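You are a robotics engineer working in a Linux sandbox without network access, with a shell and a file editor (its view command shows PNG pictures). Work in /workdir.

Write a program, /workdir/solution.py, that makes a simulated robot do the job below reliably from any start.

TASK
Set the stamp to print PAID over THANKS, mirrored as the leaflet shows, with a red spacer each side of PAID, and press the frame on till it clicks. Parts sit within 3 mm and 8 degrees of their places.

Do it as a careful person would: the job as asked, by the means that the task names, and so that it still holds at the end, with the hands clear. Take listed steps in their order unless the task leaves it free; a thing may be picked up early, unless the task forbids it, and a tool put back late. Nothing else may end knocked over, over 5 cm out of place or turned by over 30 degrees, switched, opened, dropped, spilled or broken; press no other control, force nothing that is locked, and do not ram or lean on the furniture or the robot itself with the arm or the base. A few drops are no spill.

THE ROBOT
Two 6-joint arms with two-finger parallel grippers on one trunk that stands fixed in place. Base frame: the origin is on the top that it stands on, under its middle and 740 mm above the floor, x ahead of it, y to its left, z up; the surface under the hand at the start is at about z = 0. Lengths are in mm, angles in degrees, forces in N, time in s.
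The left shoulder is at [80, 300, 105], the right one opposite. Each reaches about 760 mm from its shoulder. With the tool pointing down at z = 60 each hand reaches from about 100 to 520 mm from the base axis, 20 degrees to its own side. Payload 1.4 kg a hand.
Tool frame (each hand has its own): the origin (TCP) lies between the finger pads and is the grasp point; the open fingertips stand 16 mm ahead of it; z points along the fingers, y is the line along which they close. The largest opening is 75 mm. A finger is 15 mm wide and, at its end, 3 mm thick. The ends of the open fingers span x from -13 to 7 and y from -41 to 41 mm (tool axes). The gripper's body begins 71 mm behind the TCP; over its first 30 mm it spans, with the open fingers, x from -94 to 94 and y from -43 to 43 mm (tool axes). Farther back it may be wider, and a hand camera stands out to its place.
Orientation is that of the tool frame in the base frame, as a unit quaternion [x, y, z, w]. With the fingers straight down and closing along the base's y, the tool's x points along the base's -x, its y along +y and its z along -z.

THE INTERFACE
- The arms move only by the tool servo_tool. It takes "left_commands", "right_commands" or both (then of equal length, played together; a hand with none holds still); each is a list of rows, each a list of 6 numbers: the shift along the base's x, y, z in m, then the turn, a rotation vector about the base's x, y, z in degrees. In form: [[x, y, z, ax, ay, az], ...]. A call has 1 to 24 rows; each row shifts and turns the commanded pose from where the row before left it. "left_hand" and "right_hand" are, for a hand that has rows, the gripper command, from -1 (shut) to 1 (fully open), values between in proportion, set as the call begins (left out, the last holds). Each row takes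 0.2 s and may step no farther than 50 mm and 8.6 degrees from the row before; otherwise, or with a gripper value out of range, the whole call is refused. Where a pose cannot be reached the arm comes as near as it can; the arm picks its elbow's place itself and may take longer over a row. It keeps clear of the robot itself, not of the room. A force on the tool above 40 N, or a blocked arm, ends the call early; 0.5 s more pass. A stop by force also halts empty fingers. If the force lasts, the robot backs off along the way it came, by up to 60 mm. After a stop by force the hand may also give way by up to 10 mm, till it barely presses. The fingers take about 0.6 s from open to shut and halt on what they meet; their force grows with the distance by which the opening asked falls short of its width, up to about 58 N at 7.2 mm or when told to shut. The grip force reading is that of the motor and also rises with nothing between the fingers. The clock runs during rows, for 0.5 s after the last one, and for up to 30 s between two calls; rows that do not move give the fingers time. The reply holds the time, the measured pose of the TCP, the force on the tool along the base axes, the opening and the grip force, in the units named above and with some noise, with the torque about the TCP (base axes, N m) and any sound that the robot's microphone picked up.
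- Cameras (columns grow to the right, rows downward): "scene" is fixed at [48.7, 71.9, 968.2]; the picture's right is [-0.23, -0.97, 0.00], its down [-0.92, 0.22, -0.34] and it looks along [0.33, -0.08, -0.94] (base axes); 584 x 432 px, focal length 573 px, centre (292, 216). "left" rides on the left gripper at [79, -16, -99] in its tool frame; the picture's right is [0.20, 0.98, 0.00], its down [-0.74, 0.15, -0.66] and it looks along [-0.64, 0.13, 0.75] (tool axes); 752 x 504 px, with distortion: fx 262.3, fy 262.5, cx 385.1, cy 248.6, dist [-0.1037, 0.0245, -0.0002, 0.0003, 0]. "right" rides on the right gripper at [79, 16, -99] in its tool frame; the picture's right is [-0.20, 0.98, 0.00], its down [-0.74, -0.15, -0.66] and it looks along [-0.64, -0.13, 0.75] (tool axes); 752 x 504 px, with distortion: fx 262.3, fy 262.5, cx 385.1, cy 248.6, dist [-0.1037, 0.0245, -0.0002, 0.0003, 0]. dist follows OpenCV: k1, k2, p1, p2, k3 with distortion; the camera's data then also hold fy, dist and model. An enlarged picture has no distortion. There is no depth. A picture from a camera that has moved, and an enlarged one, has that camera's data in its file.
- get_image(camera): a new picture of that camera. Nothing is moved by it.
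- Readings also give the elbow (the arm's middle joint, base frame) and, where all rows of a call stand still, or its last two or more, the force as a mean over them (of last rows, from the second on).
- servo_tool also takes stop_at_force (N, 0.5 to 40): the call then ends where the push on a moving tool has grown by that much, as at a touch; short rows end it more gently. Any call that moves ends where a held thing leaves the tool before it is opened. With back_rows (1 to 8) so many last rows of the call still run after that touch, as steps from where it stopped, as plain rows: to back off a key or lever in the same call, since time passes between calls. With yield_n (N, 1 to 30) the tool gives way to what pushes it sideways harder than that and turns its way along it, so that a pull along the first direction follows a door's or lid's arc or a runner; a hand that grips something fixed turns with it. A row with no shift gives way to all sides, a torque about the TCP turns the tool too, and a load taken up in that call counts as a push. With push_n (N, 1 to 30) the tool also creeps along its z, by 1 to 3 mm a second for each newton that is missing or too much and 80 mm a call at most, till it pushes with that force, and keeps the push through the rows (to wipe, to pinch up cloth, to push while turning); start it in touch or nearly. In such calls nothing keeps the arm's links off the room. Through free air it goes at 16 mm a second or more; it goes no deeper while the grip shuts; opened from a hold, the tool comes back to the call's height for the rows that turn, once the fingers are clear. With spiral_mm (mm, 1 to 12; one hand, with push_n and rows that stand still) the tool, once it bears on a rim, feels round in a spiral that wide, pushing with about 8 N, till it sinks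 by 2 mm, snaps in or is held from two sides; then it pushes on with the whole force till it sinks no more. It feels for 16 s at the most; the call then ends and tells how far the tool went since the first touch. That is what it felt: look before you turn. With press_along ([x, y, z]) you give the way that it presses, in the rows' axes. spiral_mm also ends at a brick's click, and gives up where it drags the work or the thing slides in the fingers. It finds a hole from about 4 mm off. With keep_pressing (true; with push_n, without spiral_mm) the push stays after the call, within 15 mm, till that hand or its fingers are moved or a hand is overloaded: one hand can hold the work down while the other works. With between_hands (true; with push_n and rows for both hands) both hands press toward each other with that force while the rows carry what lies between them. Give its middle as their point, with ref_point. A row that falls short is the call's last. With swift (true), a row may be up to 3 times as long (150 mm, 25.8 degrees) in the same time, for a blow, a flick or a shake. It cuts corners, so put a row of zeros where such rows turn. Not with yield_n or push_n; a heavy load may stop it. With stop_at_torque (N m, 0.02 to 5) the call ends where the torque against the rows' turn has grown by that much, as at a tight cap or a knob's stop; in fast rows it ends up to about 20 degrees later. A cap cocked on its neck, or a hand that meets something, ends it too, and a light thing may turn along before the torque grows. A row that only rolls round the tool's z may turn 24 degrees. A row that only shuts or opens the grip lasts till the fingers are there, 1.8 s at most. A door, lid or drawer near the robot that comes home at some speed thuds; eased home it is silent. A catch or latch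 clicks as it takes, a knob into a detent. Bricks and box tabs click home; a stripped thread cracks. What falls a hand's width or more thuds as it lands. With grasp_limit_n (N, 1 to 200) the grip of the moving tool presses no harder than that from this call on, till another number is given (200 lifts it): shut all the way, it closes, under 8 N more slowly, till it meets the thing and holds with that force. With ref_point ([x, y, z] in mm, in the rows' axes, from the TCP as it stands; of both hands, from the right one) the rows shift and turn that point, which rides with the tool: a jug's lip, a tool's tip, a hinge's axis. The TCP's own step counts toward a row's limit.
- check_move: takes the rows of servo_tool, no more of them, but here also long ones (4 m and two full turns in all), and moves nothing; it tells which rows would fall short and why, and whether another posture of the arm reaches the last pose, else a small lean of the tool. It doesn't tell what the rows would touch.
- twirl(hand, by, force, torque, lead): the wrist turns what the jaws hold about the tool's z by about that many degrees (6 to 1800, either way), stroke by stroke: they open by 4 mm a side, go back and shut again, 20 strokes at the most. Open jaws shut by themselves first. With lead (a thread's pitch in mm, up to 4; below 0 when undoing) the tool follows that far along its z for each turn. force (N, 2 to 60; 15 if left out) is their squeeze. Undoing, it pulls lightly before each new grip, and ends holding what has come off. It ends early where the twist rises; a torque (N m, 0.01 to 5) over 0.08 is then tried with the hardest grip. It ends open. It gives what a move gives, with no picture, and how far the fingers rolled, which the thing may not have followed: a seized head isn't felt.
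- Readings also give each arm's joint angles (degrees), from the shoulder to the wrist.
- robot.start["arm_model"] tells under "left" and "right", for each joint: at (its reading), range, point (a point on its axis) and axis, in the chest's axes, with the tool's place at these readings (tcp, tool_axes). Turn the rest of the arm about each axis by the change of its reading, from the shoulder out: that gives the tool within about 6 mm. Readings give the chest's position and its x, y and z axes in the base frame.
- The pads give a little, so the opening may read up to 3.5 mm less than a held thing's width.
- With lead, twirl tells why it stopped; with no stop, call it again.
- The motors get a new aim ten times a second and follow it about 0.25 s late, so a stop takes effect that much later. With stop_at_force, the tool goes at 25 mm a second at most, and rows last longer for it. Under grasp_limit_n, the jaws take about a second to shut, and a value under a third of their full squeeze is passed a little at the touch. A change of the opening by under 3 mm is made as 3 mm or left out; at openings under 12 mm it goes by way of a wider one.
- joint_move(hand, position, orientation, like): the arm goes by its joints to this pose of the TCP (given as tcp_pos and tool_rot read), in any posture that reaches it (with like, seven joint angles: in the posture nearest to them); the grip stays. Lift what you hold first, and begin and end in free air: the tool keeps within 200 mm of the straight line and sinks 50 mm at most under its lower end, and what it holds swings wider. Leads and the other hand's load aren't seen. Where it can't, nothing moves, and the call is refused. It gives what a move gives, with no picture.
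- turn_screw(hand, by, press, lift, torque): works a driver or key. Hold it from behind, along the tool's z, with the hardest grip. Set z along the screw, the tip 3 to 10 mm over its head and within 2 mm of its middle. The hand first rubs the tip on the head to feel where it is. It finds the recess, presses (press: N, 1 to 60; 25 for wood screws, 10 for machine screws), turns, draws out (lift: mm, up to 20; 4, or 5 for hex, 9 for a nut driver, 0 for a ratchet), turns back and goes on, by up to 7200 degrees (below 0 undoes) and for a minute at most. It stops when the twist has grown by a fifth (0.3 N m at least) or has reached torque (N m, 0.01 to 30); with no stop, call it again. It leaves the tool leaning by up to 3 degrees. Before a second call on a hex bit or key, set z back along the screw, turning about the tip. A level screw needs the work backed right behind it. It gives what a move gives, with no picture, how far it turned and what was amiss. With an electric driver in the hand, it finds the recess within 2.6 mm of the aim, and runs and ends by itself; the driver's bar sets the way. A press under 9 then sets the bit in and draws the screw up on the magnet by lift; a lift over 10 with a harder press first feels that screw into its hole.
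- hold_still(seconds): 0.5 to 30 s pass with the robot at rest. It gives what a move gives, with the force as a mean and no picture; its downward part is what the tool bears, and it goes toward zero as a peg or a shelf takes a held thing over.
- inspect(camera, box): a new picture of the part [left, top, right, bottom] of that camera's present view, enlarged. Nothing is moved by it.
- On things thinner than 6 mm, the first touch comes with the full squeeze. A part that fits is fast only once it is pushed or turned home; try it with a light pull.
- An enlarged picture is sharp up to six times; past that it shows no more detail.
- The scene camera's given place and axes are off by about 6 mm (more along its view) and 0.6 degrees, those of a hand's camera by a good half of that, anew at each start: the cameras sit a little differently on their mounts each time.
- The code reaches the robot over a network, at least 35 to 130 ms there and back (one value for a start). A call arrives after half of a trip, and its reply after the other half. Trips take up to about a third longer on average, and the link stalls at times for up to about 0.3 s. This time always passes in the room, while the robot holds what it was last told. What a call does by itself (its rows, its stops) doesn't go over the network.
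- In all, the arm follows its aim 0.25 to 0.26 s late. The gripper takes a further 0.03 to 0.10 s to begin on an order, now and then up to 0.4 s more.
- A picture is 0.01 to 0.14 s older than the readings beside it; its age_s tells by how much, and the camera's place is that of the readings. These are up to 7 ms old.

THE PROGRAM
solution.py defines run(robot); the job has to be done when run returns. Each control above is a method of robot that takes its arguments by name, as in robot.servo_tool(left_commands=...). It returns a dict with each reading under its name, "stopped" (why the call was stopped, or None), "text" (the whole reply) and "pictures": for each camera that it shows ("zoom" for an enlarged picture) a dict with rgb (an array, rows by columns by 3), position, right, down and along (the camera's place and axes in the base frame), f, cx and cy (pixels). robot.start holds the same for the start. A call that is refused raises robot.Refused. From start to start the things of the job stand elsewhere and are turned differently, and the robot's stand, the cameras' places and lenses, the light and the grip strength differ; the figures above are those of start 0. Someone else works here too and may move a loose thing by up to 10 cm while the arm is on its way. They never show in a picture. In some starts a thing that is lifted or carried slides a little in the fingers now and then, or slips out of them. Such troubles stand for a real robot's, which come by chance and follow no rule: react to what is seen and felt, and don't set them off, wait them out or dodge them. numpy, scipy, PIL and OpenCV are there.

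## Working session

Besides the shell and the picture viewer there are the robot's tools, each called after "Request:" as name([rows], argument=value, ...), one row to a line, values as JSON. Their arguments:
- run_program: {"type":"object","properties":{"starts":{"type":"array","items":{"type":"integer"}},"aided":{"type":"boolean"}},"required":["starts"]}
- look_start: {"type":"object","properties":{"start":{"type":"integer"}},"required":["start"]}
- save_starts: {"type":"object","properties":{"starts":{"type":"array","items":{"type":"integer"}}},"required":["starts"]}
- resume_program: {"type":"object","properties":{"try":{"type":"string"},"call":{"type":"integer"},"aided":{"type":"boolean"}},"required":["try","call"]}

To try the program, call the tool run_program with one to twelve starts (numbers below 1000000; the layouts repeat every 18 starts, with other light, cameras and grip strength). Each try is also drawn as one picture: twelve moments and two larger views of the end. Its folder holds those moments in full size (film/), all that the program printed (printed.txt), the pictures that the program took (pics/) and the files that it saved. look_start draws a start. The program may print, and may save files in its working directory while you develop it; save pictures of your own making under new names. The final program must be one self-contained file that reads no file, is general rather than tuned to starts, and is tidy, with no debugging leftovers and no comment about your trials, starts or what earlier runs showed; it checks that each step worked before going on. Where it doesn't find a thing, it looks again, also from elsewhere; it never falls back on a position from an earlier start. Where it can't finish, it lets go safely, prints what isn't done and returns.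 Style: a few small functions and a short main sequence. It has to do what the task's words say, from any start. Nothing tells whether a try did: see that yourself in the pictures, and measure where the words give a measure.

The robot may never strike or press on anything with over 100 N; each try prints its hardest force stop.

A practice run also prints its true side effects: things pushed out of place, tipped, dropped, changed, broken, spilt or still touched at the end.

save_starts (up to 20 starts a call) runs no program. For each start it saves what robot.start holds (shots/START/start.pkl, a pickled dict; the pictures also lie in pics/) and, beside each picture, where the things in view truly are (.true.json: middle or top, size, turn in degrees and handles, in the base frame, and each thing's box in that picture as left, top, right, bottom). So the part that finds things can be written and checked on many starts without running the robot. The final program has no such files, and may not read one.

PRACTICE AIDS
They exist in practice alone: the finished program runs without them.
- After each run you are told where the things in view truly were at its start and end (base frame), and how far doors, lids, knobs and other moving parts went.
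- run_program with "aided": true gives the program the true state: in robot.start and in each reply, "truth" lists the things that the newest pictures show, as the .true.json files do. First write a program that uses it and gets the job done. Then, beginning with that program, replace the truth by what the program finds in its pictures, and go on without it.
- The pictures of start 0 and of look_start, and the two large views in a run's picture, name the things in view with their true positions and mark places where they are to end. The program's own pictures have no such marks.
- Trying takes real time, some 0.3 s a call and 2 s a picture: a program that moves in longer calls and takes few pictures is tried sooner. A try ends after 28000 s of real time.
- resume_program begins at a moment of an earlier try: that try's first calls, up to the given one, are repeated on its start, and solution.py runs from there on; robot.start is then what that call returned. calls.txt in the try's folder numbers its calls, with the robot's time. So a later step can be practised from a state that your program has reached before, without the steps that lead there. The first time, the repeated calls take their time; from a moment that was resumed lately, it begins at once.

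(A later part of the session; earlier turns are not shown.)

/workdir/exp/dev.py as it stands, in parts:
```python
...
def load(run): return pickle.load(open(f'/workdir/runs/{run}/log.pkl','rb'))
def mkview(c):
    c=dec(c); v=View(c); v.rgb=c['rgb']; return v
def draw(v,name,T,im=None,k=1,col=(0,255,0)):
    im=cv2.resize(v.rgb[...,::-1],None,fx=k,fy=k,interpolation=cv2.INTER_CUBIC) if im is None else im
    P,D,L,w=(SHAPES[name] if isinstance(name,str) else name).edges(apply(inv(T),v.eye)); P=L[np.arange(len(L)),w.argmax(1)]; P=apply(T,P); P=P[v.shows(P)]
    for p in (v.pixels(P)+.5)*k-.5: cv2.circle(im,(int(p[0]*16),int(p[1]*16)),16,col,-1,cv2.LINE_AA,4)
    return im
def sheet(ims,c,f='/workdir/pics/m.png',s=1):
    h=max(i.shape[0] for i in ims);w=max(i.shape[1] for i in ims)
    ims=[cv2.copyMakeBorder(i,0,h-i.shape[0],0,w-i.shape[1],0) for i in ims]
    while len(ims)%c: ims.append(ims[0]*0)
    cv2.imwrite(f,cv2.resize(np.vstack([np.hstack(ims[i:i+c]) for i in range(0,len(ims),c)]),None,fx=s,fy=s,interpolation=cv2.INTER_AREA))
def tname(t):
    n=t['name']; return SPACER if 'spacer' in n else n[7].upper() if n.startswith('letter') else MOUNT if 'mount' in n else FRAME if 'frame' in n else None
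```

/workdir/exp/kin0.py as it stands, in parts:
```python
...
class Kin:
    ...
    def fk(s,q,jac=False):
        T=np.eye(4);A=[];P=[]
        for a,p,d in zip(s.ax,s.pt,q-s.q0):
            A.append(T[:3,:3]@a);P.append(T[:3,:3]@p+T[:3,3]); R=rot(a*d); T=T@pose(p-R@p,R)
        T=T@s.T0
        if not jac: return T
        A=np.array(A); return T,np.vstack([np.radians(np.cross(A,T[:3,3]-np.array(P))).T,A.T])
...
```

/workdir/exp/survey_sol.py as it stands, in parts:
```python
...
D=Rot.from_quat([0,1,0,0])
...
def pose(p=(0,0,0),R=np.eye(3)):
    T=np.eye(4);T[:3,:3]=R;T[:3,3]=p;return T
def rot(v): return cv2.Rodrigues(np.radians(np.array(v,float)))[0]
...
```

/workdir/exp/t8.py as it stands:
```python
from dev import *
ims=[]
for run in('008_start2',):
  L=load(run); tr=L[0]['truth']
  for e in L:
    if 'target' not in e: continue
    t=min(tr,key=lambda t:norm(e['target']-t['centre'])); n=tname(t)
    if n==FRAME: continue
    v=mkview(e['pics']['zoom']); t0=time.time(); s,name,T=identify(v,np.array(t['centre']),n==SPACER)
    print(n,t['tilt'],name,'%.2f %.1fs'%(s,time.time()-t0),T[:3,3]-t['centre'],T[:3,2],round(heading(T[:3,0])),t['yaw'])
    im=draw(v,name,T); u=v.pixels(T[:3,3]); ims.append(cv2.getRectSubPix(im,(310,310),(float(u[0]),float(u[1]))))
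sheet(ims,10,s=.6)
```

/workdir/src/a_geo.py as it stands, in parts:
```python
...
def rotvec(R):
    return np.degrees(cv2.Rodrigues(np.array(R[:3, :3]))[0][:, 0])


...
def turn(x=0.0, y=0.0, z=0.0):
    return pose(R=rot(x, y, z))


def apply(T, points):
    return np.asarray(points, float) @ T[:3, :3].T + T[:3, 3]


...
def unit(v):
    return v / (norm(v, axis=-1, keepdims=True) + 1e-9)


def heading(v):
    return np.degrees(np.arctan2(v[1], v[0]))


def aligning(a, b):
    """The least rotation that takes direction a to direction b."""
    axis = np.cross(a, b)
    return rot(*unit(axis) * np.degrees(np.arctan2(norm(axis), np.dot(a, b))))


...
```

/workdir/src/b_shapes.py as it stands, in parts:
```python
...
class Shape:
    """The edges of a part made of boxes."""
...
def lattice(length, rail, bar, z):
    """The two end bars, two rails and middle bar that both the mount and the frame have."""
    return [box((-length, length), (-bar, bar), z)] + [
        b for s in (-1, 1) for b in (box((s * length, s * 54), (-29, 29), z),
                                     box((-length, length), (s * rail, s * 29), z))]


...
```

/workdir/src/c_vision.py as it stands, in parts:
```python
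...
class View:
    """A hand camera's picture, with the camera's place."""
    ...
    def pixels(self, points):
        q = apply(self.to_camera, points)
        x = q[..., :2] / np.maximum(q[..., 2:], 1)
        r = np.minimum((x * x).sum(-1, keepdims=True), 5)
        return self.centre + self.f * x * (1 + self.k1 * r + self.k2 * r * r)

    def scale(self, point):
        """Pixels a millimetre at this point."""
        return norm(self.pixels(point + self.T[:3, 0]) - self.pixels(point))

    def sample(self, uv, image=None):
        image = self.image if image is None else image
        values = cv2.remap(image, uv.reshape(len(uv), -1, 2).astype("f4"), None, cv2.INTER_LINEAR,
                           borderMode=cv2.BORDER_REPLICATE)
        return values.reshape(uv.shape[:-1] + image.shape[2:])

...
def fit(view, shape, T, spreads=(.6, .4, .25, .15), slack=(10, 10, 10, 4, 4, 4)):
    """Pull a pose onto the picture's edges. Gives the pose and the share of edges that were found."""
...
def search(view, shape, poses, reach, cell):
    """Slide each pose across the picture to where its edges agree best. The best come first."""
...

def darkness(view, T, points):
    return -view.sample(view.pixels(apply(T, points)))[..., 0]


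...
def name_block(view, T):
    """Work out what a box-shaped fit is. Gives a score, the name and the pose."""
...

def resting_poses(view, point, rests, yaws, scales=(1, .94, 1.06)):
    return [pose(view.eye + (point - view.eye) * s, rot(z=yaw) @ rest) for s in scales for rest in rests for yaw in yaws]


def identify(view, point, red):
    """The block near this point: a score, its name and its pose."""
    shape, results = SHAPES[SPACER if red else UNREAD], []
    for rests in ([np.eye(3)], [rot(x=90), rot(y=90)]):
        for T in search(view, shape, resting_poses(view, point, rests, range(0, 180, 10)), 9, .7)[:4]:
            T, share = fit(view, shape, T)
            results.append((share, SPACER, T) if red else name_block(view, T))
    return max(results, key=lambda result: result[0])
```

```bash
cd /workdir; cat > exp/t9.py <<'E'
from dev import *
ims=[]
L=load('008_start2'); tr=L[0]['truth']
for e in L:
    if 'target' not in e: continue
    t=min(tr,key=lambda t:norm(e['target']-t['centre'])); n=tname(t)
    if t['tilt']<10 or n==SPACER: continue
    v=mkview(e['pics']['zoom']); point=np.array(t['centre']); shape=SHAPES[UNREAD]
    for T in search(v, shape, resting_poses(v, point, [rot(x=90), rot(y=90)], range(0, 180, 10)), 9, .7)[:3]:
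        T0=T; T,share=fit(v,shape,T); s,name,T=name_block(v,T)
        print(n,name,'%.2f %.2f'%(share,s),T[:3,3]-point,T[:3,2],T[2,:2],np.array(ink(v,T)),np.array(ink(v,T@turn(x=180))),unit(v.eye-T[:3,3])@T[:3,2])
        im=draw(v,name,T); u=v.pixels(T[:3,3]); cv2.circle(im,tuple(v.pixels(apply(T,[0,0,13])).astype(int)),5,(0,0,255)); ims.append(cv2.getRectSubPix(im,(350,350),(float(u[0]),float(u[1]))))
sheet(ims,6,s=.8)
E
cd exp; python3 t9.py
```

```text
A unread block 0.97 0.92 [-1.81  5.37  0.82] [-0.98  0.17 -0.05] [-1.   -0.01] [1.62 0.03] [0.52 0.03] 0.09083705555831495
A unread block 0.97 0.92 [-1.81  5.37  0.82] [-0.98  0.17 -0.05] [-1.   -0.01] [1.62 0.03] [0.52 0.03] 0.09084759117540675
A unread block 0.66 0.76 [-4.67  3.73 10.66] [-0.98  0.17 -0.05] [-0.02 -1.  ] [0.97 0.03] [0.51 0.03] 0.08844898418512286
A unread block 0.88 0.83 [ 0.52  5.58 -0.08] [-0.97  0.22 -0.14] [-0.99 -0.01] [1.32 0.02] [0.14 0.02] 0.07793662221334136
A unread block 0.83 0.79 [-0.28  5.18  0.94] [-0.99  0.15  0.01] [-1.   -0.02] [1.36 0.02] [0.04 0.02] 0.231115918884178
A unread block 0.81 0.79 [-4.27  0.62 10.93] [-0.97  0.2  -0.11] [ 0.08 -0.99] [0.67 0.02] [0.13 0.02] 0.10436500239060345
A unread block 0.97 0.92 [-2.18  2.59  1.89] [ 0.99 -0.16  0.01] [-1.    0.02] [0.62 0.06] [0.35 0.06] 0.2737141323700657
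A unread block 0.97 0.92 [-2.18  2.59  1.89] [ 0.99 -0.16  0.01] [-1.    0.02] [0.62 0.06] [0.35 0.06] 0.27367256740595547
A unread block 0.74 0.69 [-1.09 -0.59  7.48] [ 0.99 -0.11 -0.08] [0.02 1.  ] [0.6  0.06] [1.3  0.06] 0.16782131083661422
N L 0.97 0.44 [ 12.28   3.17 -18.65] [-1.    0.06  0.04] [-1.    0.01] [0.45 0.02] [0.03 0.02] 0.647868470170792
N L 0.97 0.44 [ 12.3    3.16 -18.67] [-1.    0.06  0.04] [-1.    0.01] [0.45 0.02] [0.03 0.02] 0.6479079442178298
N L 0.97 0.44 [ 12.3    3.16 -18.67] [-1.    0.06  0.04] [-1.    0.01] [0.45 0.02] [0.03 0.02] 0.6478632100810386
N L 0.97 0.42 [-2.25  4.85  3.38] [-1.    0.06 -0.07] [-1.    0.01] [0.46 0.03] [0.04 0.03] 0.562935611326675
N L 0.97 0.42 [-2.25  4.85  3.38] [-1.    0.06 -0.07] [-1.    0.01] [0.46 0.03] [0.04 0.03] 0.5632565829331443
N L 0.97 0.42 [-2.24  4.85  3.38] [-1.    0.06 -0.07] [-1.    0.01] [0.46 0.03] [0.04 0.03] 0.5631445025685518
N unread block 0.95 0.90 [-1.77  2.72 -0.67] [ 1.   -0.06  0.02] [-0.01  1.  ] [0.01 0.01] [0.53 0.01] -0.39763006782807986
N unread block 0.67 0.62 [-3.45  1.1   2.46] [ 1.   -0.03 -0.03] [-0.98  0.18] [0.01 0.02] [0.54 0.02] -0.45291733727670963
N unread block 0.95 0.90 [-1.77  2.72 -0.67] [ 1.   -0.06  0.02] [-0.01  1.  ] [0.01 0.01] [0.53 0.01] -0.39756481019907636
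```

View /workdir/pics/m.png

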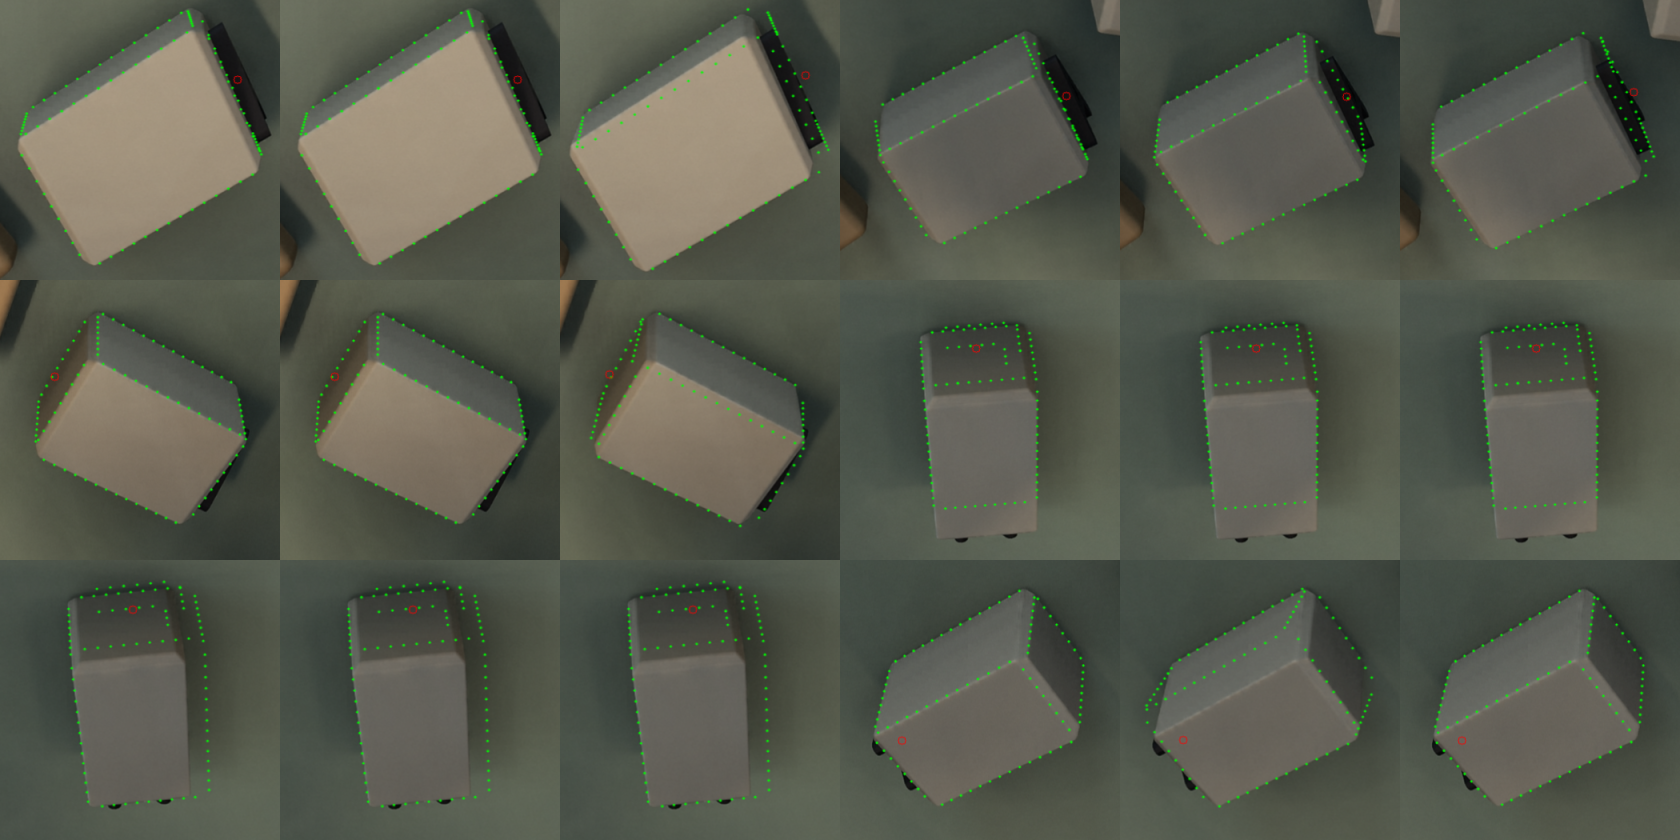

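```bash
cd /workdir; python3 - <<'E'
s=open('src/c_vision.py').read()
a=s.index('def darkness'); b=s.index('def resting_poses')
s=s[:a]+'''def ink_map(view, point):
    """How much darker than their surroundings strokes of a letter's width are."""
    width = int(3.2 * view.scale(point)) * 2 + 1
    return cv2.morphologyEx(view.image[..., 0], cv2.MORPH_BLACKHAT, np.ones((width, width), "u1"))


def read_letter(view, ink, T):
    """The letter on the block's +z end: agreement, name and the pose in which it is upright."""
    results = []
    for quarter in range(4):
        turned = T @ turn(z=90 * quarter)
        face = view.sample(view.pixels(apply(turned, GRID)), ink)
        for name, template in TEMPLATES.items():
            _, score, _, (u, v) = cv2.minMaxLoc(cv2.matchTemplate(face, template, cv2.TM_CCOEFF_NORMED))
            results.append((score * min(1, face.std() / .12), name, turned @ pose(((u - 6) / 2, (v - 5) / 2, 0))))
    return max(results, key=lambda result: result[0])


def name_block(view, ink, T):
    """Work out what a box-shaped fit is. Gives a score, the name and the pose."""
    T = T if (view.eye - T[:3, 3]) @ T[:3, 2] > 0 else T @ turn(x=180)
    eye = unit(apply(inv(T), view.eye))
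    agreement, name, upright = read_letter(view, ink, T)
    results = []
    if agreement > .55 and eye[2] > .3:
        upright, share = fit(view, SHAPES[name], upright)
        results.append((share + read_letter(view, ink, upright)[0] - .8, name, upright))
    T, share = fit(view, SHAPES[UNREAD], T, (.25, .15))
    end = GRID[10:-10, 10:-10]
    sides = [(end * [1, 2, 0] + [0, 0, 7 * np.sign(eye[0])])[..., [2, 0, 1]],
             (end * [1, 2, 0] + [0, 0, 8 * np.sign(eye[1])])[..., [0, 2, 1]]]
    on_end, on_side = (np.percentile(view.sample(view.pixels(apply(T, p)), ink), 85)
                       for p in (end, sides[int(abs(eye[1]) > abs(eye[0]))]))
    doubt = .05 + .3 * (on_side > .25) + .15 * (abs(T[2, 2]) > .5)
    return results + [(share - doubt, UNREAD, T if on_end > .3 else T @ turn(x=180))]


'''+s[b:]
s=s.replace('''    shape, results = SHAPES[SPACER if red else UNREAD], []
''','''    shape, ink, results = SHAPES[SPACER if red else UNREAD], ink_map(view, point), []
''').replace("results.append((share, SPACER, T) if red else name_block(view, T))","results += [(share, SPACER, T)] if red else name_block(view, ink, T)")
open('src/c_vision.py','w').write(s)
E
cd exp; python3 t8.py | grep ' 90 '
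cat > t10.py <<'E'
from dev import *
rows=[];bad=[]
for s in(0,1,2,5,7,9,12,13,14,17):
  L=load(f'007_start{s}'); 
  for e in L:
    if e['kind']!='zoom': continue
    v=mkview(e['pics']['zoom']); hand=e['cam']
    for t in e['truth']:
        n=tname(t); p=np.array(t['centre'])
        if n is None or n in(FRAME,MOUNT): continue
        uv=v.pixels(p)
        if (uv<40).any() or uv[0]>712 or uv[1]>370: continue
        best=max((identify(v,p+d,n==SPACER) for d in([0,0,0],)),key=lambda r:r[0]); sc,name,T=best
        ok=(name==n or (name==UNREAD and t['tilt']>10)) and (abs(T[2,2])>.7)==(t['tilt']<10)
        rows.append(dict(s=s,hand=hand,q=e['state'][hand+'_joint angles'],t=t,name=name,T=T,sc=sc,ok=ok,cam=v.T))
pickle.dump(rows,open('obs7.pkl','wb'))
for s in(0,1,2,5,7,9,12,13,14,17):
    r=[x for x in rows if x['s']==s]; print(s,len(r),sum(x['ok'] for x in r),'ok',np.percentile([x['sc'] for x in r if x['ok']],[0,10,50]),'bad',np.array(sorted(x['sc'] for x in r if not x['ok'])))
E
time python3 t10.py
```

```text
spacer 90 spacer 0.99 0.2s [ 1.25  0.63 -2.59] [-0.15  0.99 -0.03] -84 -110.0
spacer 90 spacer 0.99 0.2s [ 2.04 -0.1  -2.93] [-0.15  0.99 -0.02] -60 -110.0
spacer 90 spacer 0.98 0.2s [-1.2   0.82 -1.76] [-0.15  0.99 -0.02] -46 -110.0
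A 90 unread block 0.92 0.4s [-1.81  5.37  0.82] [-0.98  0.17 -0.05] -1 171.0
A 90 unread block 0.83 0.5s [ 0.52  5.58 -0.08] [-0.97  0.22 -0.14] -7 171.0
A 90 unread block 0.92 0.4s [-2.18  2.59  1.89] [ 0.99 -0.16  0.01] 49 171.0
N 90 unread block 0.92 0.3s [ 1.61  3.23 -1.54] [ 1.   -0.06  0.02] 86 -93.0
N 90 unread block 0.92 0.5s [ 1.35  3.37 -1.29] [ 1.   -0.06  0.02] 87 -93.0
N 90 unread block 0.90 0.4s [-1.77  2.72 -0.67] [ 1.   -0.06  0.02] 86 -93.0
0 17 10 ok [0.46 0.56 1.06] bad [0.14 0.18 0.2  0.21 0.25 0.3  0.46]
1 22 12 ok [0.42 0.51 0.99] bad [0.04 0.23 0.23 0.27 0.36 0.43 0.45 0.49 0.49 0.59]
2 21 21 ok [0.78 0.91 1.07] bad []
5 15 15 ok [0.75 0.8  1.03] bad []
7 16 11 ok [0.49 0.7  0.99] bad [0.13 0.28 0.32 0.32 0.8 ]
9 18 15 ok [0.97 0.98 1.1 ] bad [0.44 0.46 0.46]
12 15 10 ok [0.48 0.8  0.98] bad [0.42 0.44 0.49 0.51 0.78]
13 18 18 ok [0.45 0.93 1.03] bad []
14 19 19 ok [0.82 0.96 1.05] bad []
17 22 14 ok [0.4  0.59 1.06] bad [0.31 0.35 0.36 0.37 0.39 0.4  0.41 0.58]
real	1m18.893s
user	1m19.292s
sys	0m0.572s
```

```bash
cd /workdir; cat > exp/t11.py <<'E'
from dev import *
# finger apex in start pictures: camera offset statistics
def toolT(st,h):
    from scipy.spatial.transform import Rotation as R
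    return pose(st[h+'_tcp_pos'],R.from_quat(st[h+'_tool_rot']).as_matrix())
def apex(v,p):
    c=v.pixels(p); k=v.scale(p); t=np.arange(-9,9.01,.1)*k
    uv=c+np.stack(np.meshgrid(t,t),-1); g=v.sample(uv)[...,0]
    lo,hi=np.percentile(g,3),np.median(g[:30]); m=(g<(lo+hi)/2+.1).astype('u1')
    n,lab,st,_=cv2.connectedComponentsWithStats(m); i=1+st[1:,4].argmax(); top=st[i,1]
    return uv[top:top+10][lab[top:top+10]==i].mean(0)
def ray(v,uv):
    x0=(uv-v.centre)/v.f; x=x0
    for _ in range(10): r=x@x; x=x0/(1+v.k1*r+v.k2*r*r)
    return unit(v.T[:3,:3]@np.r_[x,1])
if __name__=='__main__':
  out={}
  for s in(0,1,2,5,7,9,12,13,14,17):
    L=load(f'007_start{s}')
    for h in('left','right'):
        res=[]
        for e in L:
            if e['kind']!='zoom' or e['cam']!=h: continue
            v=mkview(e['pics']['zoom']); G=toolT(e['state'],h); gap=e['state'][h+'_finger_gap']
            tips=[np.array([6.5,sg*(gap/2+1.6),15]) for sg in(-1,1)]
            A=[];b=[]
            for t in tips:
                d=ray(v,apex(v,apply(G,t))); M=np.eye(3)-np.outer(d,d); A.append(M@G[:3,:3]); b.append(M@(apply(G,t)-v.eye))
            x,r=np.linalg.lstsq(np.vstack(A),np.concatenate(b),rcond=None)[:2]; res.append(np.r_[x,r])
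        res=np.array(res); print(s,h,np.median(res,0),np.median(abs(res-np.median(res,0)),0),apply(inv(G),v.eye)); out[s,h]=np.median(res,0)[:3]
  print(np.mean(list(out.values()),0),np.std(list(out.values()),0))
  pickle.dump(out,open('camshift.pkl','wb'))
E
cd exp; python3 t11.py
```

```text
0 left [-3.6   4.59  5.71  0.05] [0.18 0.13 0.05 0.03] [ 78.69 -16.73 -99.63]
0 right [ 0.15 -1.34  0.71  0.19] [0.4  0.25 0.3  0.12] [ 79.91  16.75 -99.68]
1 left [-0.1  -0.57  6.9   0.07] [1.37 0.6  1.89 0.06] [ 78.67 -16.52 -99.74]
1 right [-8.44  0.5   8.96  1.63] [2.69 0.4  2.22 1.63] [ 79.88  16.48 -99.46]
2 left [-5.71  0.62  1.71  0.24] [3.75 2.24 4.62 0.22] [ 78.88 -16.46 -99.83]
2 right [ 1.54 -2.28 -0.79  0.01] [0.22 0.85 0.55 0.01] [ 79.67  16.67 -99.33]
5 left [-4.7  -3.67  2.79  1.09] [1.47 0.72 2.31 0.84] [  78.85  -17.   -100.48]
5 right [-3.41 -0.83  6.37  0.17] [0.13 0.35 0.18 0.06] [ 79.46  17.32 -99.45]
7 left [-1.96 -0.51  4.95 10.78] [ 7.02  0.38  4.65 10.76] [  79.6   -16.65 -100.04]
7 right [-3.29 -2.14  3.46  0.01] [0.58 0.47 0.35 0.01] [ 77.95  16.45 -99.79]
9 left [ 0.96 -0.37  3.2   0.02] [0.56 0.15 0.34 0.01] [ 79.15 -16.69 -99.6 ]
9 right [ 4.24 -1.06  0.06  0.05] [0.44 0.4  0.24 0.04] [ 79.45  17.14 -99.47]
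12 left [ 2.2   2.69 -3.72  0.04] [0.11 0.34 0.06 0.02] [ 78.49 -16.   -99.84]
12 right [-2.93 -2.08 11.49  0.04] [0.69 0.37 0.19 0.04] [ 79.17  15.74 -99.45]
13 left [-5.31 -1.66  3.95  8.91] [3.94 0.68 1.88 8.91] [  78.99  -15.76 -100.24]
13 right [ 1.32 -1.51  0.95  0.1 ] [0.87 0.4  0.21 0.06] [ 79.14  15.85 -99.54]
14 left [ 3.3  -2.39 -0.16  0.07] [0.12 0.34 0.16 0.02] [ 79.32 -16.51 -99.48]
14 right [ 3.04 -1.    0.71  0.03] [2.59 0.83 2.56 0.03] [ 78.41  16.81 -99.61]
17 left [ 2.01 -0.25  0.6   0.01] [0.21 0.43 0.04 0.01] [ 78.75 -16.51 -99.79]
17 right [-4.3  -2.3   6.72  0.02] [0.1  0.57 0.14 0.02] [ 79.73  16.82 -99.59]
[-1.25 -0.78  3.23] [3.47 1.81 3.6 ]
```

```bash
cd /workdir; cat > exp/t12.py <<'E'
from t11 import *
out={};ims=[]
def apex2(v,p,light):
    c=v.pixels(p); k=v.scale(p); t=np.arange(-12,12.01,.1)*k
    uv=c+np.stack(np.meshgrid(t,t),-1); g=v.sample(uv,light)
    m=(g<(np.percentile(g,3)+np.median(g))/2).astype('u1')
    n,lab,st,_=cv2.connectedComponentsWithStats(m); i=1+st[1:,4].argmax(); top=st[i,1]
    return uv[top:top+12][lab[top:top+12]==i].mean(0)
for s in(0,1,2,5,7,9,12,13,14,17):
    L=load(f'007_start{s}')
    for h in('left','right'):
        E=[e for e in L if e['kind']=='zoom' and e['cam']==h]; V=[mkview(e['pics']['zoom']) for e in E]
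        res=[]
        for sub in(V,V[::2],V[1::2]):
            light=np.exp(np.max([v.image[...,0] for v in sub],0))
            v=V[0];e=E[0]; G=toolT(e['state'],h); gap=e['state'][h+'_finger_gap']
            tips=[np.array([6.5,sg*(gap/2+1.6),15]) for sg in(-1,1)]
            A=[];b=[];ap=[]
            for t in tips:
                a=apex2(v,apply(G,t),light); ap.append(a)
                d=ray(v,a); M=np.eye(3)-np.outer(d,d); A.append(M@G[:3,:3]); b.append(M@(apply(G,t)-v.eye))
            x,r=np.linalg.lstsq(np.vstack(A),np.concatenate(b),rcond=None)[:2]; res.append(np.r_[x,r])
            if sub is V:
                im=cv2.cvtColor(np.clip(light,0,255).astype('u1'),cv2.COLOR_GRAY2BGR)
                for a,t in zip(ap,tips): cv2.circle(im,tuple(a.round().astype(int)),1,(0,0,255),-1); cv2.circle(im,tuple(v.pixels(apply(G,t)).round().astype(int)),2,(0,255,0),-1)
                ims.append(im[350:,150:630])
        print(s,h,gap,*res); out[s,h]=res[0][:3]
for h in('left','right'):
    a=np.array([v for k,v in out.items() if k[1]==h]); print(a.mean(0),a.std(0))
pickle.dump(out,open('camshift.pkl','wb')); sheet(ims,4)
E
cd exp; python3 t12.py
```

```text
0 left 75.0 [-3.46  4.71  5.66  0.02] [-3.46  4.72  5.56  0.01] [-3.45  4.69  5.71  0.01]
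0 right 75.0 [ 1.25 -1.27  1.1   0.12] [ 1.26 -1.26  1.09  0.11] [ 1.26 -1.28  1.08  0.12]
1 left 75.0 [ 0.74 -0.07  4.75  0.02] [ 0.74 -0.07  4.75  0.02] [ 0.71 -0.04  4.82  0.  ]
1 right 75.0 [-3.91  0.63  6.83  0.  ] [-3.87  0.63  6.79  0.  ] [-3.93  0.63  6.89  0.  ]
2 left 74.9 [-1.94 -1.23 -3.02  0.04] [-1.96 -1.25 -3.08  0.02] [-1.89 -1.23 -3.    0.07]
2 right 74.9 [ 1.8  -2.26 -0.68  0.  ] [ 1.83 -2.26 -0.66  0.  ] [ 1.8  -2.28 -0.69  0.  ]
5 left 75.1 [-3.38 -2.51  0.95  0.  ] [-3.39 -2.51  0.96  0.  ] [-7.78 -3.5   6.45  1.2 ]
5 right 75.1 [-3.42 -0.56  6.53  0.1 ] [-3.45 -0.57  6.59  0.1 ] [-3.28 -0.47  6.38  0.14]
7 left 75.0 [ 4.85 -0.37  0.32  0.03] [ 4.78 -0.38  0.34  0.01] [ 4.86 -0.38  0.39  0.05]
7 right 75.0 [-4.12 -1.74  2.73  0.  ] [-4.1  -1.72  2.69  0.  ] [-4.09 -1.74  2.68  0.  ]
9 left 74.9 [ 0.58 -0.29  2.81  0.  ] [ 0.58 -0.3   2.81  0.  ] [ 0.55 -0.26  2.88  0.  ]
9 right 74.9 [ 4.57 -0.18  0.39  0.09] [ 4.65 -0.14  0.32  0.07] [ 4.67 -0.19  0.31  0.07]
12 left 75.0 [ 2.26  2.54 -3.84  0.1 ] [ 2.26  2.54 -3.83  0.1 ] [ 2.25  2.56 -3.82  0.09]
12 right 75.0 [-1.99 -2.24 11.71  0.02] [-1.98 -2.23 11.71  0.02] [-2.04 -2.25 11.73  0.01]
13 left 75.1 [-1.27 -1.39  1.84  0.  ] [-1.27 -1.39  1.84  0.  ] [-1.2  -1.39  1.87  0.  ]
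13 right 75.1 [ 2.18 -1.75  1.05  0.09] [ 2.08 -1.74  1.13  0.05] [ 2.4  -1.75  0.81  0.07]
14 left 75.1 [ 3.27 -3.39 -0.12  0.03] [ 3.34 -3.37 -0.23  0.03] [ 3.26 -3.37 -0.03  0.05]
14 right 75.1 [ 5.34 -1.   -1.78  0.02] [ 5.39 -0.99 -1.78  0.04] [ 5.37 -1.01 -1.76  0.04]
17 left 74.9 [ 1.7  -0.98  0.56  0.01] [ 1.7  -0.98  0.52  0.01] [ 1.76 -0.96  0.54  0.  ]
17 right 74.9 [-4.11 -2.06  7.06  0.02] [-4.05 -2.04  7.02  0.01] [-4.1  -2.07  7.03  0.02]
[ 0.33 -0.3   0.99] [2.66 2.24 2.85]
[-0.24 -1.24  3.49] [3.51 0.91 4.1 ]
```

View /workdir/pics/m.png

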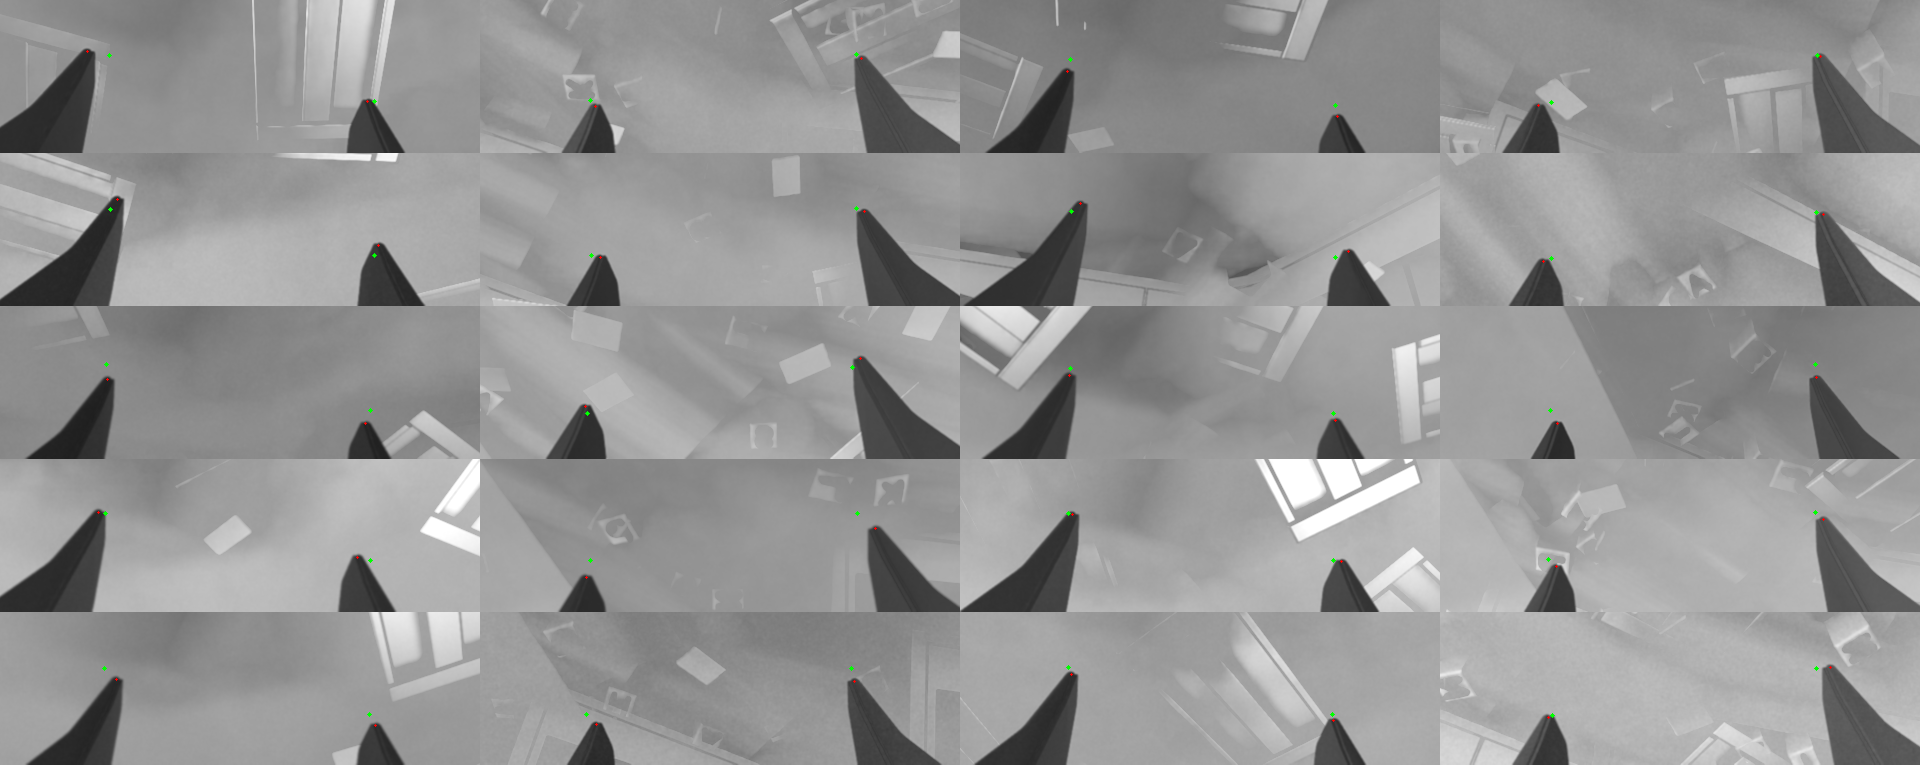

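```bash
cd /workdir; cat > exp/t13.py <<'E'
from t11 import *
def apex2(v,p,light):
    c=v.pixels(p); k=v.scale(p); t=np.arange(-8,8.01,.1)*k
    uv=c+np.stack(np.meshgrid(t,t),-1); g=v.sample(uv,light)
    m=(g<(np.percentile(g,3)+np.median(g))/2).astype('u1')
    n,lab,st,_=cv2.connectedComponentsWithStats(m); i=1+st[1:,4].argmax(); top=st[i,1]
    return uv[top:top+12][lab[top:top+12]==i].mean(0)
L=load('008_start2'); Z_=[e for e in L if e['kind']=='zoom']; F=[e for e in L if e['kind']=='img']
for yo in(1.4,1.6,1.8,2):
  for k in(0,3,5):
    e=Z_[k]; v=mkview(e['pics']['zoom']); G=toolT(e['state'],'left'); gap=e['state']['left_finger_gap']; A=[];b=[]
    for t in [np.array([6.5,sg*(gap/2+yo),15]) for sg in(-1,1)]:
        d=ray(v,apex2(v,apply(G,t),np.exp(v.image[...,0]))); M=np.eye(3)-np.outer(d,d); A.append(M@G[:3,:3]); b.append(M@(apply(G,t)-v.eye))
    x,r=np.linalg.lstsq(np.vstack(A),np.concatenate(b),rcond=None)[:2]; print(yo,gap,x,r)
    if k==0 and yo==1.6: sh=x
ims=[]
for k in(1,):
    e=F[k]; G=toolT(e['state'],'left'); c=dec(e['pics']['left']); v=View(c,G[:3,:3]@sh); gap=e['state']['left_finger_gap']
    y,z=np.meshgrid(np.arange(-70,70,.2),np.arange(25,-85,-.2)); im=v.sample(v.pixels(apply(G,np.stack([y*0+7,y,z],-1))),c['rgb'])[...,::-1]
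    im=(np.sqrt(im/255)*255).astype('u1'); im[25::50,::4]=(0,0,255); im[::4,::50]=(0,0,255); im[125,:]=(0,255,255); im[:,350]=(0,255,255); ims.append(im); print(gap)
e=F[0]; G=toolT(e['state'],'left'); c=dec(e['pics']['left']); v=View(c,G[:3,:3]@sh)
x,z=np.meshgrid(np.arange(-110,30,.2),np.arange(25,-85,-.2)); im=v.sample(v.pixels(apply(G,np.stack([x,x*0+37.5,z],-1))),c['rgb'])[...,::-1]
im=(np.sqrt(im/255)*255).astype('u1'); im[25::50,::4]=(0,0,255); im[::4,::50]=(0,0,255); im[125,:]=(0,255,255); im[:,550]=(0,255,255); ims.append(im)
sheet(ims,2)
E
cd exp; python3 t13.py
```

```text
1.4 74.9 [-2.12 -1.27 -2.84] [0.02]
1.4 26.6 [-2.73 -1.21 -1.58] [0.]
1.4 15.6 [-3.23 -1.17 -0.39] [0.]
1.6 74.9 [-1.76 -1.35 -3.45] [0.01]
1.6 26.6 [-1.79 -1.46 -3.21] [0.]
1.6 15.6 [-1.73 -1.56 -2.83] [0.]
1.8 74.9 [-1.4  -1.45 -4.1 ] [0.02]
1.8 26.6 [-0.84 -1.71 -4.73] [0.]
1.8 15.6 [-0.2  -1.96 -5.44] [0.]
2 74.9 [-1.03 -1.55 -4.66] [0.02]
2 26.6 [ 0.12 -1.95 -6.39] [0.]
2 15.6 [ 1.27 -2.35 -7.9 ] [0.]
26.6
```

View /workdir/pics/m.png

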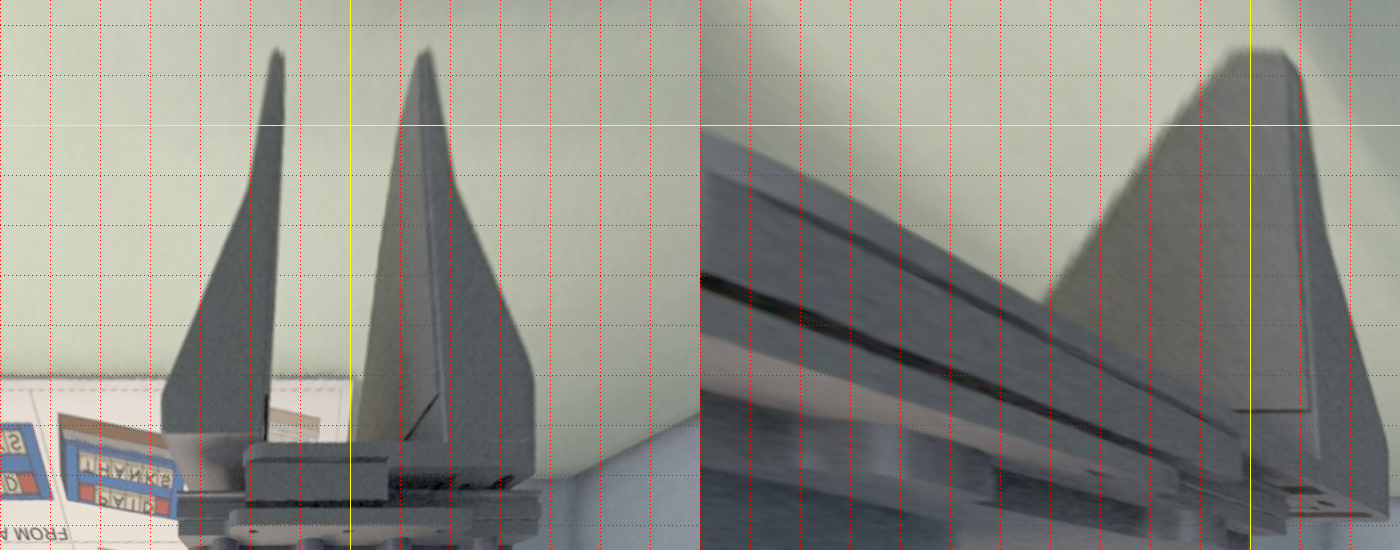

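```bash
cd /workdir; cat > exp/t14.py <<'E'
from dev import *
from kin0 import Kin
from t11 import toolT
R=pickle.load(open('obs7.pkl','rb')); sh=pickle.load(open('camshift.pkl','rb'))
for s in(0,1,2,5,7,9,12,13,14,17):
    st=load(f'007_start{s}')[0]; k=Kin(st,'right')
    r=[x for x in R if x['s']==s and x['hand']=='right' and x['ok'] and x['sc']>.9 and x['t']['tilt']<10]
    A=[];B=[]
    for x in r:
        q=np.array(x['q'])[k.idx]; G,J=k.fk(q,True); T=x['T'].copy(); T[:3,3]+=G[:3,:3]@sh[s,'right']
        p=np.array(x['t']['centre']); p[2]=x['t']['foot_top_z'][0]+(10.5 if x['name']==SPACER else 12)
        up=T[:3,2]*np.sign(T[2,2]); e=np.r_[p-T[:3,3],rotvec(aligning(up,Z))[:2],(x['t']['yaw']-heading(T[:3,0])+90)%180-90]
        Jp=J[:3]+np.radians(np.cross(J[3:].T,T[:3,3]-G[:3,3])).T
        A.append(np.vstack([Jp,J[3:]]));B.append(e)
    A=np.array(A);B=np.array(B)
    def solve(sig,prior):
        W=1/np.array(sig); a=(A*W[:,None]).reshape(-1,6); b=(B*W).ravel()
        return np.linalg.solve(a.T@a+np.diag(1/np.square(prior)),a.T@b)
    d1=solve([3,3,3,1,1,1],[3]*6); d2=solve([1e4,1e4,4,1,1,1e4],[.7,.7,.7,3,3,.1])
    rms=lambda e:np.sqrt((e**2).mean(0))
    print(s,len(r),'raw',rms(B).round(1),'full',rms(B-A@d1).round(1),d1.round(1),'| online',rms(B-A@d2).round(1),d2.round(1))
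E
cd exp; python3 t14.py
```

```text
0 8 raw [3.9 5.  1.7 1.  3.  2.7] full [2.  3.1 2.7 0.4 0.8 0.3] [-0.6  1.6 -2.2  2.9 -0.   2.2] | online [14.4  2.6  1.6  0.4  0.2  2.7] [-0.  -0.   0.2  2.9 -0.3  0. ]
1 8 raw [3.8 8.2 2.5 1.7 2.7 2.3] full [1.6 1.8 1.8 1.4 2.  0.2] [ 0.3 -1.   0.9 -1.6 -0.3  2.6] | online [7.  2.9 1.7 1.5 1.9 2.3] [ 0.  -0.2 -0.2 -1.6 -0.3  0. ]
2 15 raw [1.6 2.1 2.7 1.2 0.8 1. ] full [1.4 1.2 1.6 0.5 0.5 0.4] [-0.6  0.1 -0.2  0.4 -1.4 -1.3] | online [3.2 4.  1.6 0.5 0.5 1. ] [-0.  -0.1 -0.   0.3 -1.3 -0. ]
5 9 raw [3.6 4.9 1.2 1.  1.5 2.5] full [0.8 1.4 1.2 0.8 1.2 0.7] [-0.7  0.2 -0.1  0.8 -0.6  1.7] | online [3.4 2.1 1.2 0.8 1.2 2.5] [-0.   0.1  0.1  0.8 -0.6  0. ]
7 6 raw [10.   9.4  4.1  1.5  3.9  1.4] full [2.  3.9 1.2 0.8 1.  0.4] [-0.5  2.3 -3.1  4.3 -0.2 -1.7] | online [12.4  2.8  0.8  0.7  0.8  1.4] [-0.   0.2  0.2  3.6 -0.2  0. ]
9 15 raw [2.6 2.5 1.5 0.7 0.8 0.6] full [1.4 1.6 1.3 0.6 0.6 0.5] [ 0.  -0.1  0.   0.2  0.7  0.4] | online [1.8 1.7 1.3 0.6 0.6 0.6] [ 0.  -0.1  0.1  0.2  0.6  0. ]
12 8 raw [2.9 9.3 2.1 2.6 2.1 1.4] full [1.2 2.  1.7 1.1 2.2 0.8] [-0.3 -0.2  0.4 -1.1 -1.9  1. ] | online [1.8 2.6 1.8 1.1 2.2 1.5] [-0.   0.   0.1 -1.  -1.9 -0. ]
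13 16 raw [3.  5.9 2.9 1.1 2.  1.4] full [1.1 2.1 2.2 0.7 1.2 0.5] [ 0.4 -1.   1.1 -1.8 -0.3 -0.9] | online [6.7 1.  1.9 0.8 1.2 1.4] [ 0.  -0.1 -0.2 -1.5 -0.2 -0. ]
14 18 raw [3.6 3.5 1.7 1.4 1.9 0.7] full [1.5 1.5 1.4 1.5 1.2 0.6] [ 0.5 -0.4  0.1 -0.8  0.8  0.8] | online [4.3 2.1 1.3 1.5 1.2 0.7] [ 0.  -0.1 -0.2 -0.9  0.9 -0. ]
17 11 raw [3.7 3.8 2.5 1.  2.  3.9] full [2.1 2.5 1.6 0.6 1.2 0.5] [ 0.5 -0.7  0.3 -1.1 -0.5 -3.3] | online [6.6 2.5 1.4 0.7 1.2 3.9] [ 0.  -0.2 -0.3 -1.2 -0.2 -0. ]
```

```bash
cd /workdir; cat > exp/t15.py <<'E'
from dev import *
from kin0 import Kin
R=pickle.load(open('obs7.pkl','rb')); sh=pickle.load(open('camshift.pkl','rb'))
tot={}
for s in(0,1,2,5,7,9,12,13,14,17):
    st=load(f'007_start{s}')[0]; k=Kin(st,'right')
    r=[x for x in R if x['s']==s and x['hand']=='right' and x['ok'] and x['sc']>.9 and x['t']['tilt']<10]
    out=[]
    for piv in((0,0,0),(0,0,-50),(0,0,-100),(-44,0,-165),None):
      E=[]
      for x in r:
        q=np.array(x['q'])[k.idx]; G=k.fk(q); T=x['T'].copy(); T[:3,3]+=G[:3,:3]@sh[s,'right']
        p=np.array(x['t']['centre']); p[2]=x['t']['foot_top_z'][0]+(10.5 if x['name']==SPACER else 12)
        up=T[:3,2]*np.sign(T[2,2])
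        if piv is None: E.append(T[:3,3]-p); continue
        c=apply(G,piv); E.append(c+aligning(up,Z)@(T[:3,3]-c)-p)
      out.append(np.sqrt((np.array(E)**2).mean(0)).round(1)); tot.setdefault(piv,[]).extend(E)
    print(s,*out)
for k,E in tot.items(): print(k,np.sqrt((np.array(E)**2).mean(0)),np.abs(E).max(0),np.mean(E,0))
E
cd exp; python3 t15.py
```

```text
0 [2.8 3.6 1.4] [5.  3.  1.4] [7.5 2.6 1.5] [11.   2.4  2.1] [3.9 5.  1.7]
1 [3.2 7.4 2. ] [5.1 7.4 1.9] [7.2 7.7 1.8] [10.2  8.5  3.3] [3.8 8.2 2.5]
2 [1.6 1.4 1.5] [2.  2.1 1.5] [2.5 3.  1.5] [3.4 4.4 1.8] [1.6 2.1 2.7]
5 [4.2 4.  1.5] [5.  3.7 1.5] [6.  3.7 1.5] [7.5 3.9 2.1] [3.6 4.9 1.2]
7 [3.6 7.2 3.4] [1.8 6.3 3. ] [4.1 5.5 2.6] [8.6 4.9 4.4] [10.   9.4  4.1]
9 [1.7 1.6 1.6] [1.6 1.5 1.6] [1.9 1.7 1.6] [2.4 2.2 2. ] [2.6 2.5 1.5]
12 [4.3 5.7 2. ] [5.8 4.6 2.1] [7.4 4.4 2.2] [9.6 5.6 2.9] [2.9 9.3 2.1]
13 [3.2 4.6 1.5] [4.5 4.2 1.5] [6.  4.  1.6] [8.2 4.1 2. ] [3.  5.9 2.9]
14 [2.5 3.9 1.8] [3.4 4.7 1.7] [4.8 5.6 1.7] [6.8 7.  2.3] [3.6 3.5 1.7]
17 [4.2 3.1 2.6] [5.4 3.1 2.5] [6.9 3.3 2.4] [9.  4.  3.6] [3.7 3.8 2.5]
(0, 0, 0) [3.09 4.24 1.88] [10.83 13.94  4.34] [ 0.18 -0.76 -0.15]
(0, 0, -50) [4.06 4.11 1.83] [13.71 15.04  4.31] [ 0.4  -0.44 -0.11]
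(0, 0, -100) [5.46 4.3  1.79] [18.56 16.13  4.28] [ 0.62 -0.13 -0.06]
(-44, 0, -165) [7.58 4.99 2.58] [24.74 21.48  7.24] [ 0.93  0.3  -0.2 ]
None [3.85 5.35 2.34] [12.7  13.08  7.35] [-0.29 -1.4  -0.25]
```

```bash
cd /workdir; cat > exp/t16.py <<'E'
from dev import *
L=load('008_start2'); ims=[]; D=[]
for e in L:
    if 'target' in e and abs(e['target'][0]-506)<2:
        v=mkview(e['pics']['zoom']); T=search(v,SHAPES[FRAME],resting_poses(v,e['target'],[np.eye(3)],[171,173,175,177,179],(1,.98,1.02)),15,1)[0]
        T,s=fit(v,SHAPES[FRAME],T,(1.5,1,.6,.4,.25,.15)); print(s,T[:3,3],T[:3,2]); ims.append(draw(v,FRAME,T)); D.append((v,T))
L=load('005_start10'); M=[]
for e in L:
    if e['kind']=='zoom' and e['cam']=='left' and e['pics']['zoom']['f']<700:
        v=mkview(e['pics']['zoom']); T=search(v,SHAPES[MOUNT],resting_poses(v,np.array([285,102,35]),[np.eye(3)],range(26,40,2),(1,.97,1.03)),20,1)[0]
        T,s=fit(v,SHAPES[MOUNT],T,(1.5,1,.6,.4,.25,.15)); print(s,T[:3,3],T[:3,2]); ims.append(draw(v,MOUNT,T)); M.append((v,T))
sheet(ims[:6],3,s=.85)
def scan(D,mk,p0):
    p=dict(p0)
    for rnd in range(2):
        for k in p:
            c=p[k]+np.array([-.6,-.4,-.2,-.1,0,.1,.2,.4,.6])*(2 if k in'hH' else 1); sc=[]
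            for x in c:
                sh=mk(**{**p,k:x}); sc.append(np.mean([fit(v,sh,T,(.25,.15,.1))[1] for v,T in D]))
            p[k]=c[np.argmax(sc)]
            if rnd: print(k,round(p[k],2),np.array(sc)*100)
scan(D,lambda l,r,b,h,c:Shape(lattice(l,r,b,(4.5-h,4.5)),4,c),dict(l=43.1,r=23.95,b=7.15,h=9,c=.85))
scan(M,lambda l,r,b,h,H,c:Shape(lattice(l,r,b,(-h,0))+[box((-54,54),(-29,29),(-H,-h))],4,c),dict(l=43.1,r=23.95,b=7.15,h=9,H=35,c=.85))
E
cd exp; python3 t16.py
```

```text
0.8287866923550822 [ 507.89 -163.11   12.06] [-0.01 -0.    1.  ]
0.8666655670115051 [ 508.36 -163.47   12.21] [-0.01  0.    1.  ]
0.8882136377344826 [ 503.9  -162.78   11.77] [-0.02  0.01  1.  ]
0.6632803372238028 [280.83  98.15  36.53] [-0.    0.02  1.  ]
0.7309843223438142 [279.86 100.2   36.02] [0.   0.02 1.  ]
0.7642917052234204 [283.55  96.35  38.63] [-0.01  0.04  1.  ]
0.7683094776655904 [283.39  99.1   37.49] [0.01 0.02 1.  ]
0.6706583291472099 [286.01  98.41  38.46] [-0.01 -0.    1.  ]
0.7396434675717981 [280.68  96.9   38.85] [0.01 0.03 1.  ]
l 43.2 [88.74 91.11 93.12 93.61 93.41 92.94 91.63 90.7  91.03]
r 24.05 [83.67 89.87 93.49 93.93 93.61 92.37 90.03 80.85 76.79]
b 6.95 [77.17 83.38 91.58 93.3  93.93 93.32 91.22 83.26 77.62]
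h 8.8 [82.67 89.51 92.92 93.79 93.93 93.46 92.7  88.85 82.34]
c 0.95 [78.18 87.33 91.83 93.06 93.93 93.59 91.85 85.66 78.69]
l 42.9 [73.22 74.6  76.27 76.29 76.46 75.99 75.09 72.52 72.87]
r 23.75 [67.57 70.84 74.76 75.89 76.46 75.95 75.12 71.51 69.39]
b 7.25 [67.49 70.66 74.64 76.19 76.46 75.19 72.57 66.66 63.91]
h 9.2 [67.13 69.71 73.34 75.51 76.46 76.3  74.89 73.62 70.85]
H 34.8 [75.43 74.88 75.56 76.16 76.46 76.45 76.42 75.59 74.26]
c 0.85 [64.42 66.82 72.42 74.93 76.46 75.91 73.35 67.68 63.07]
```

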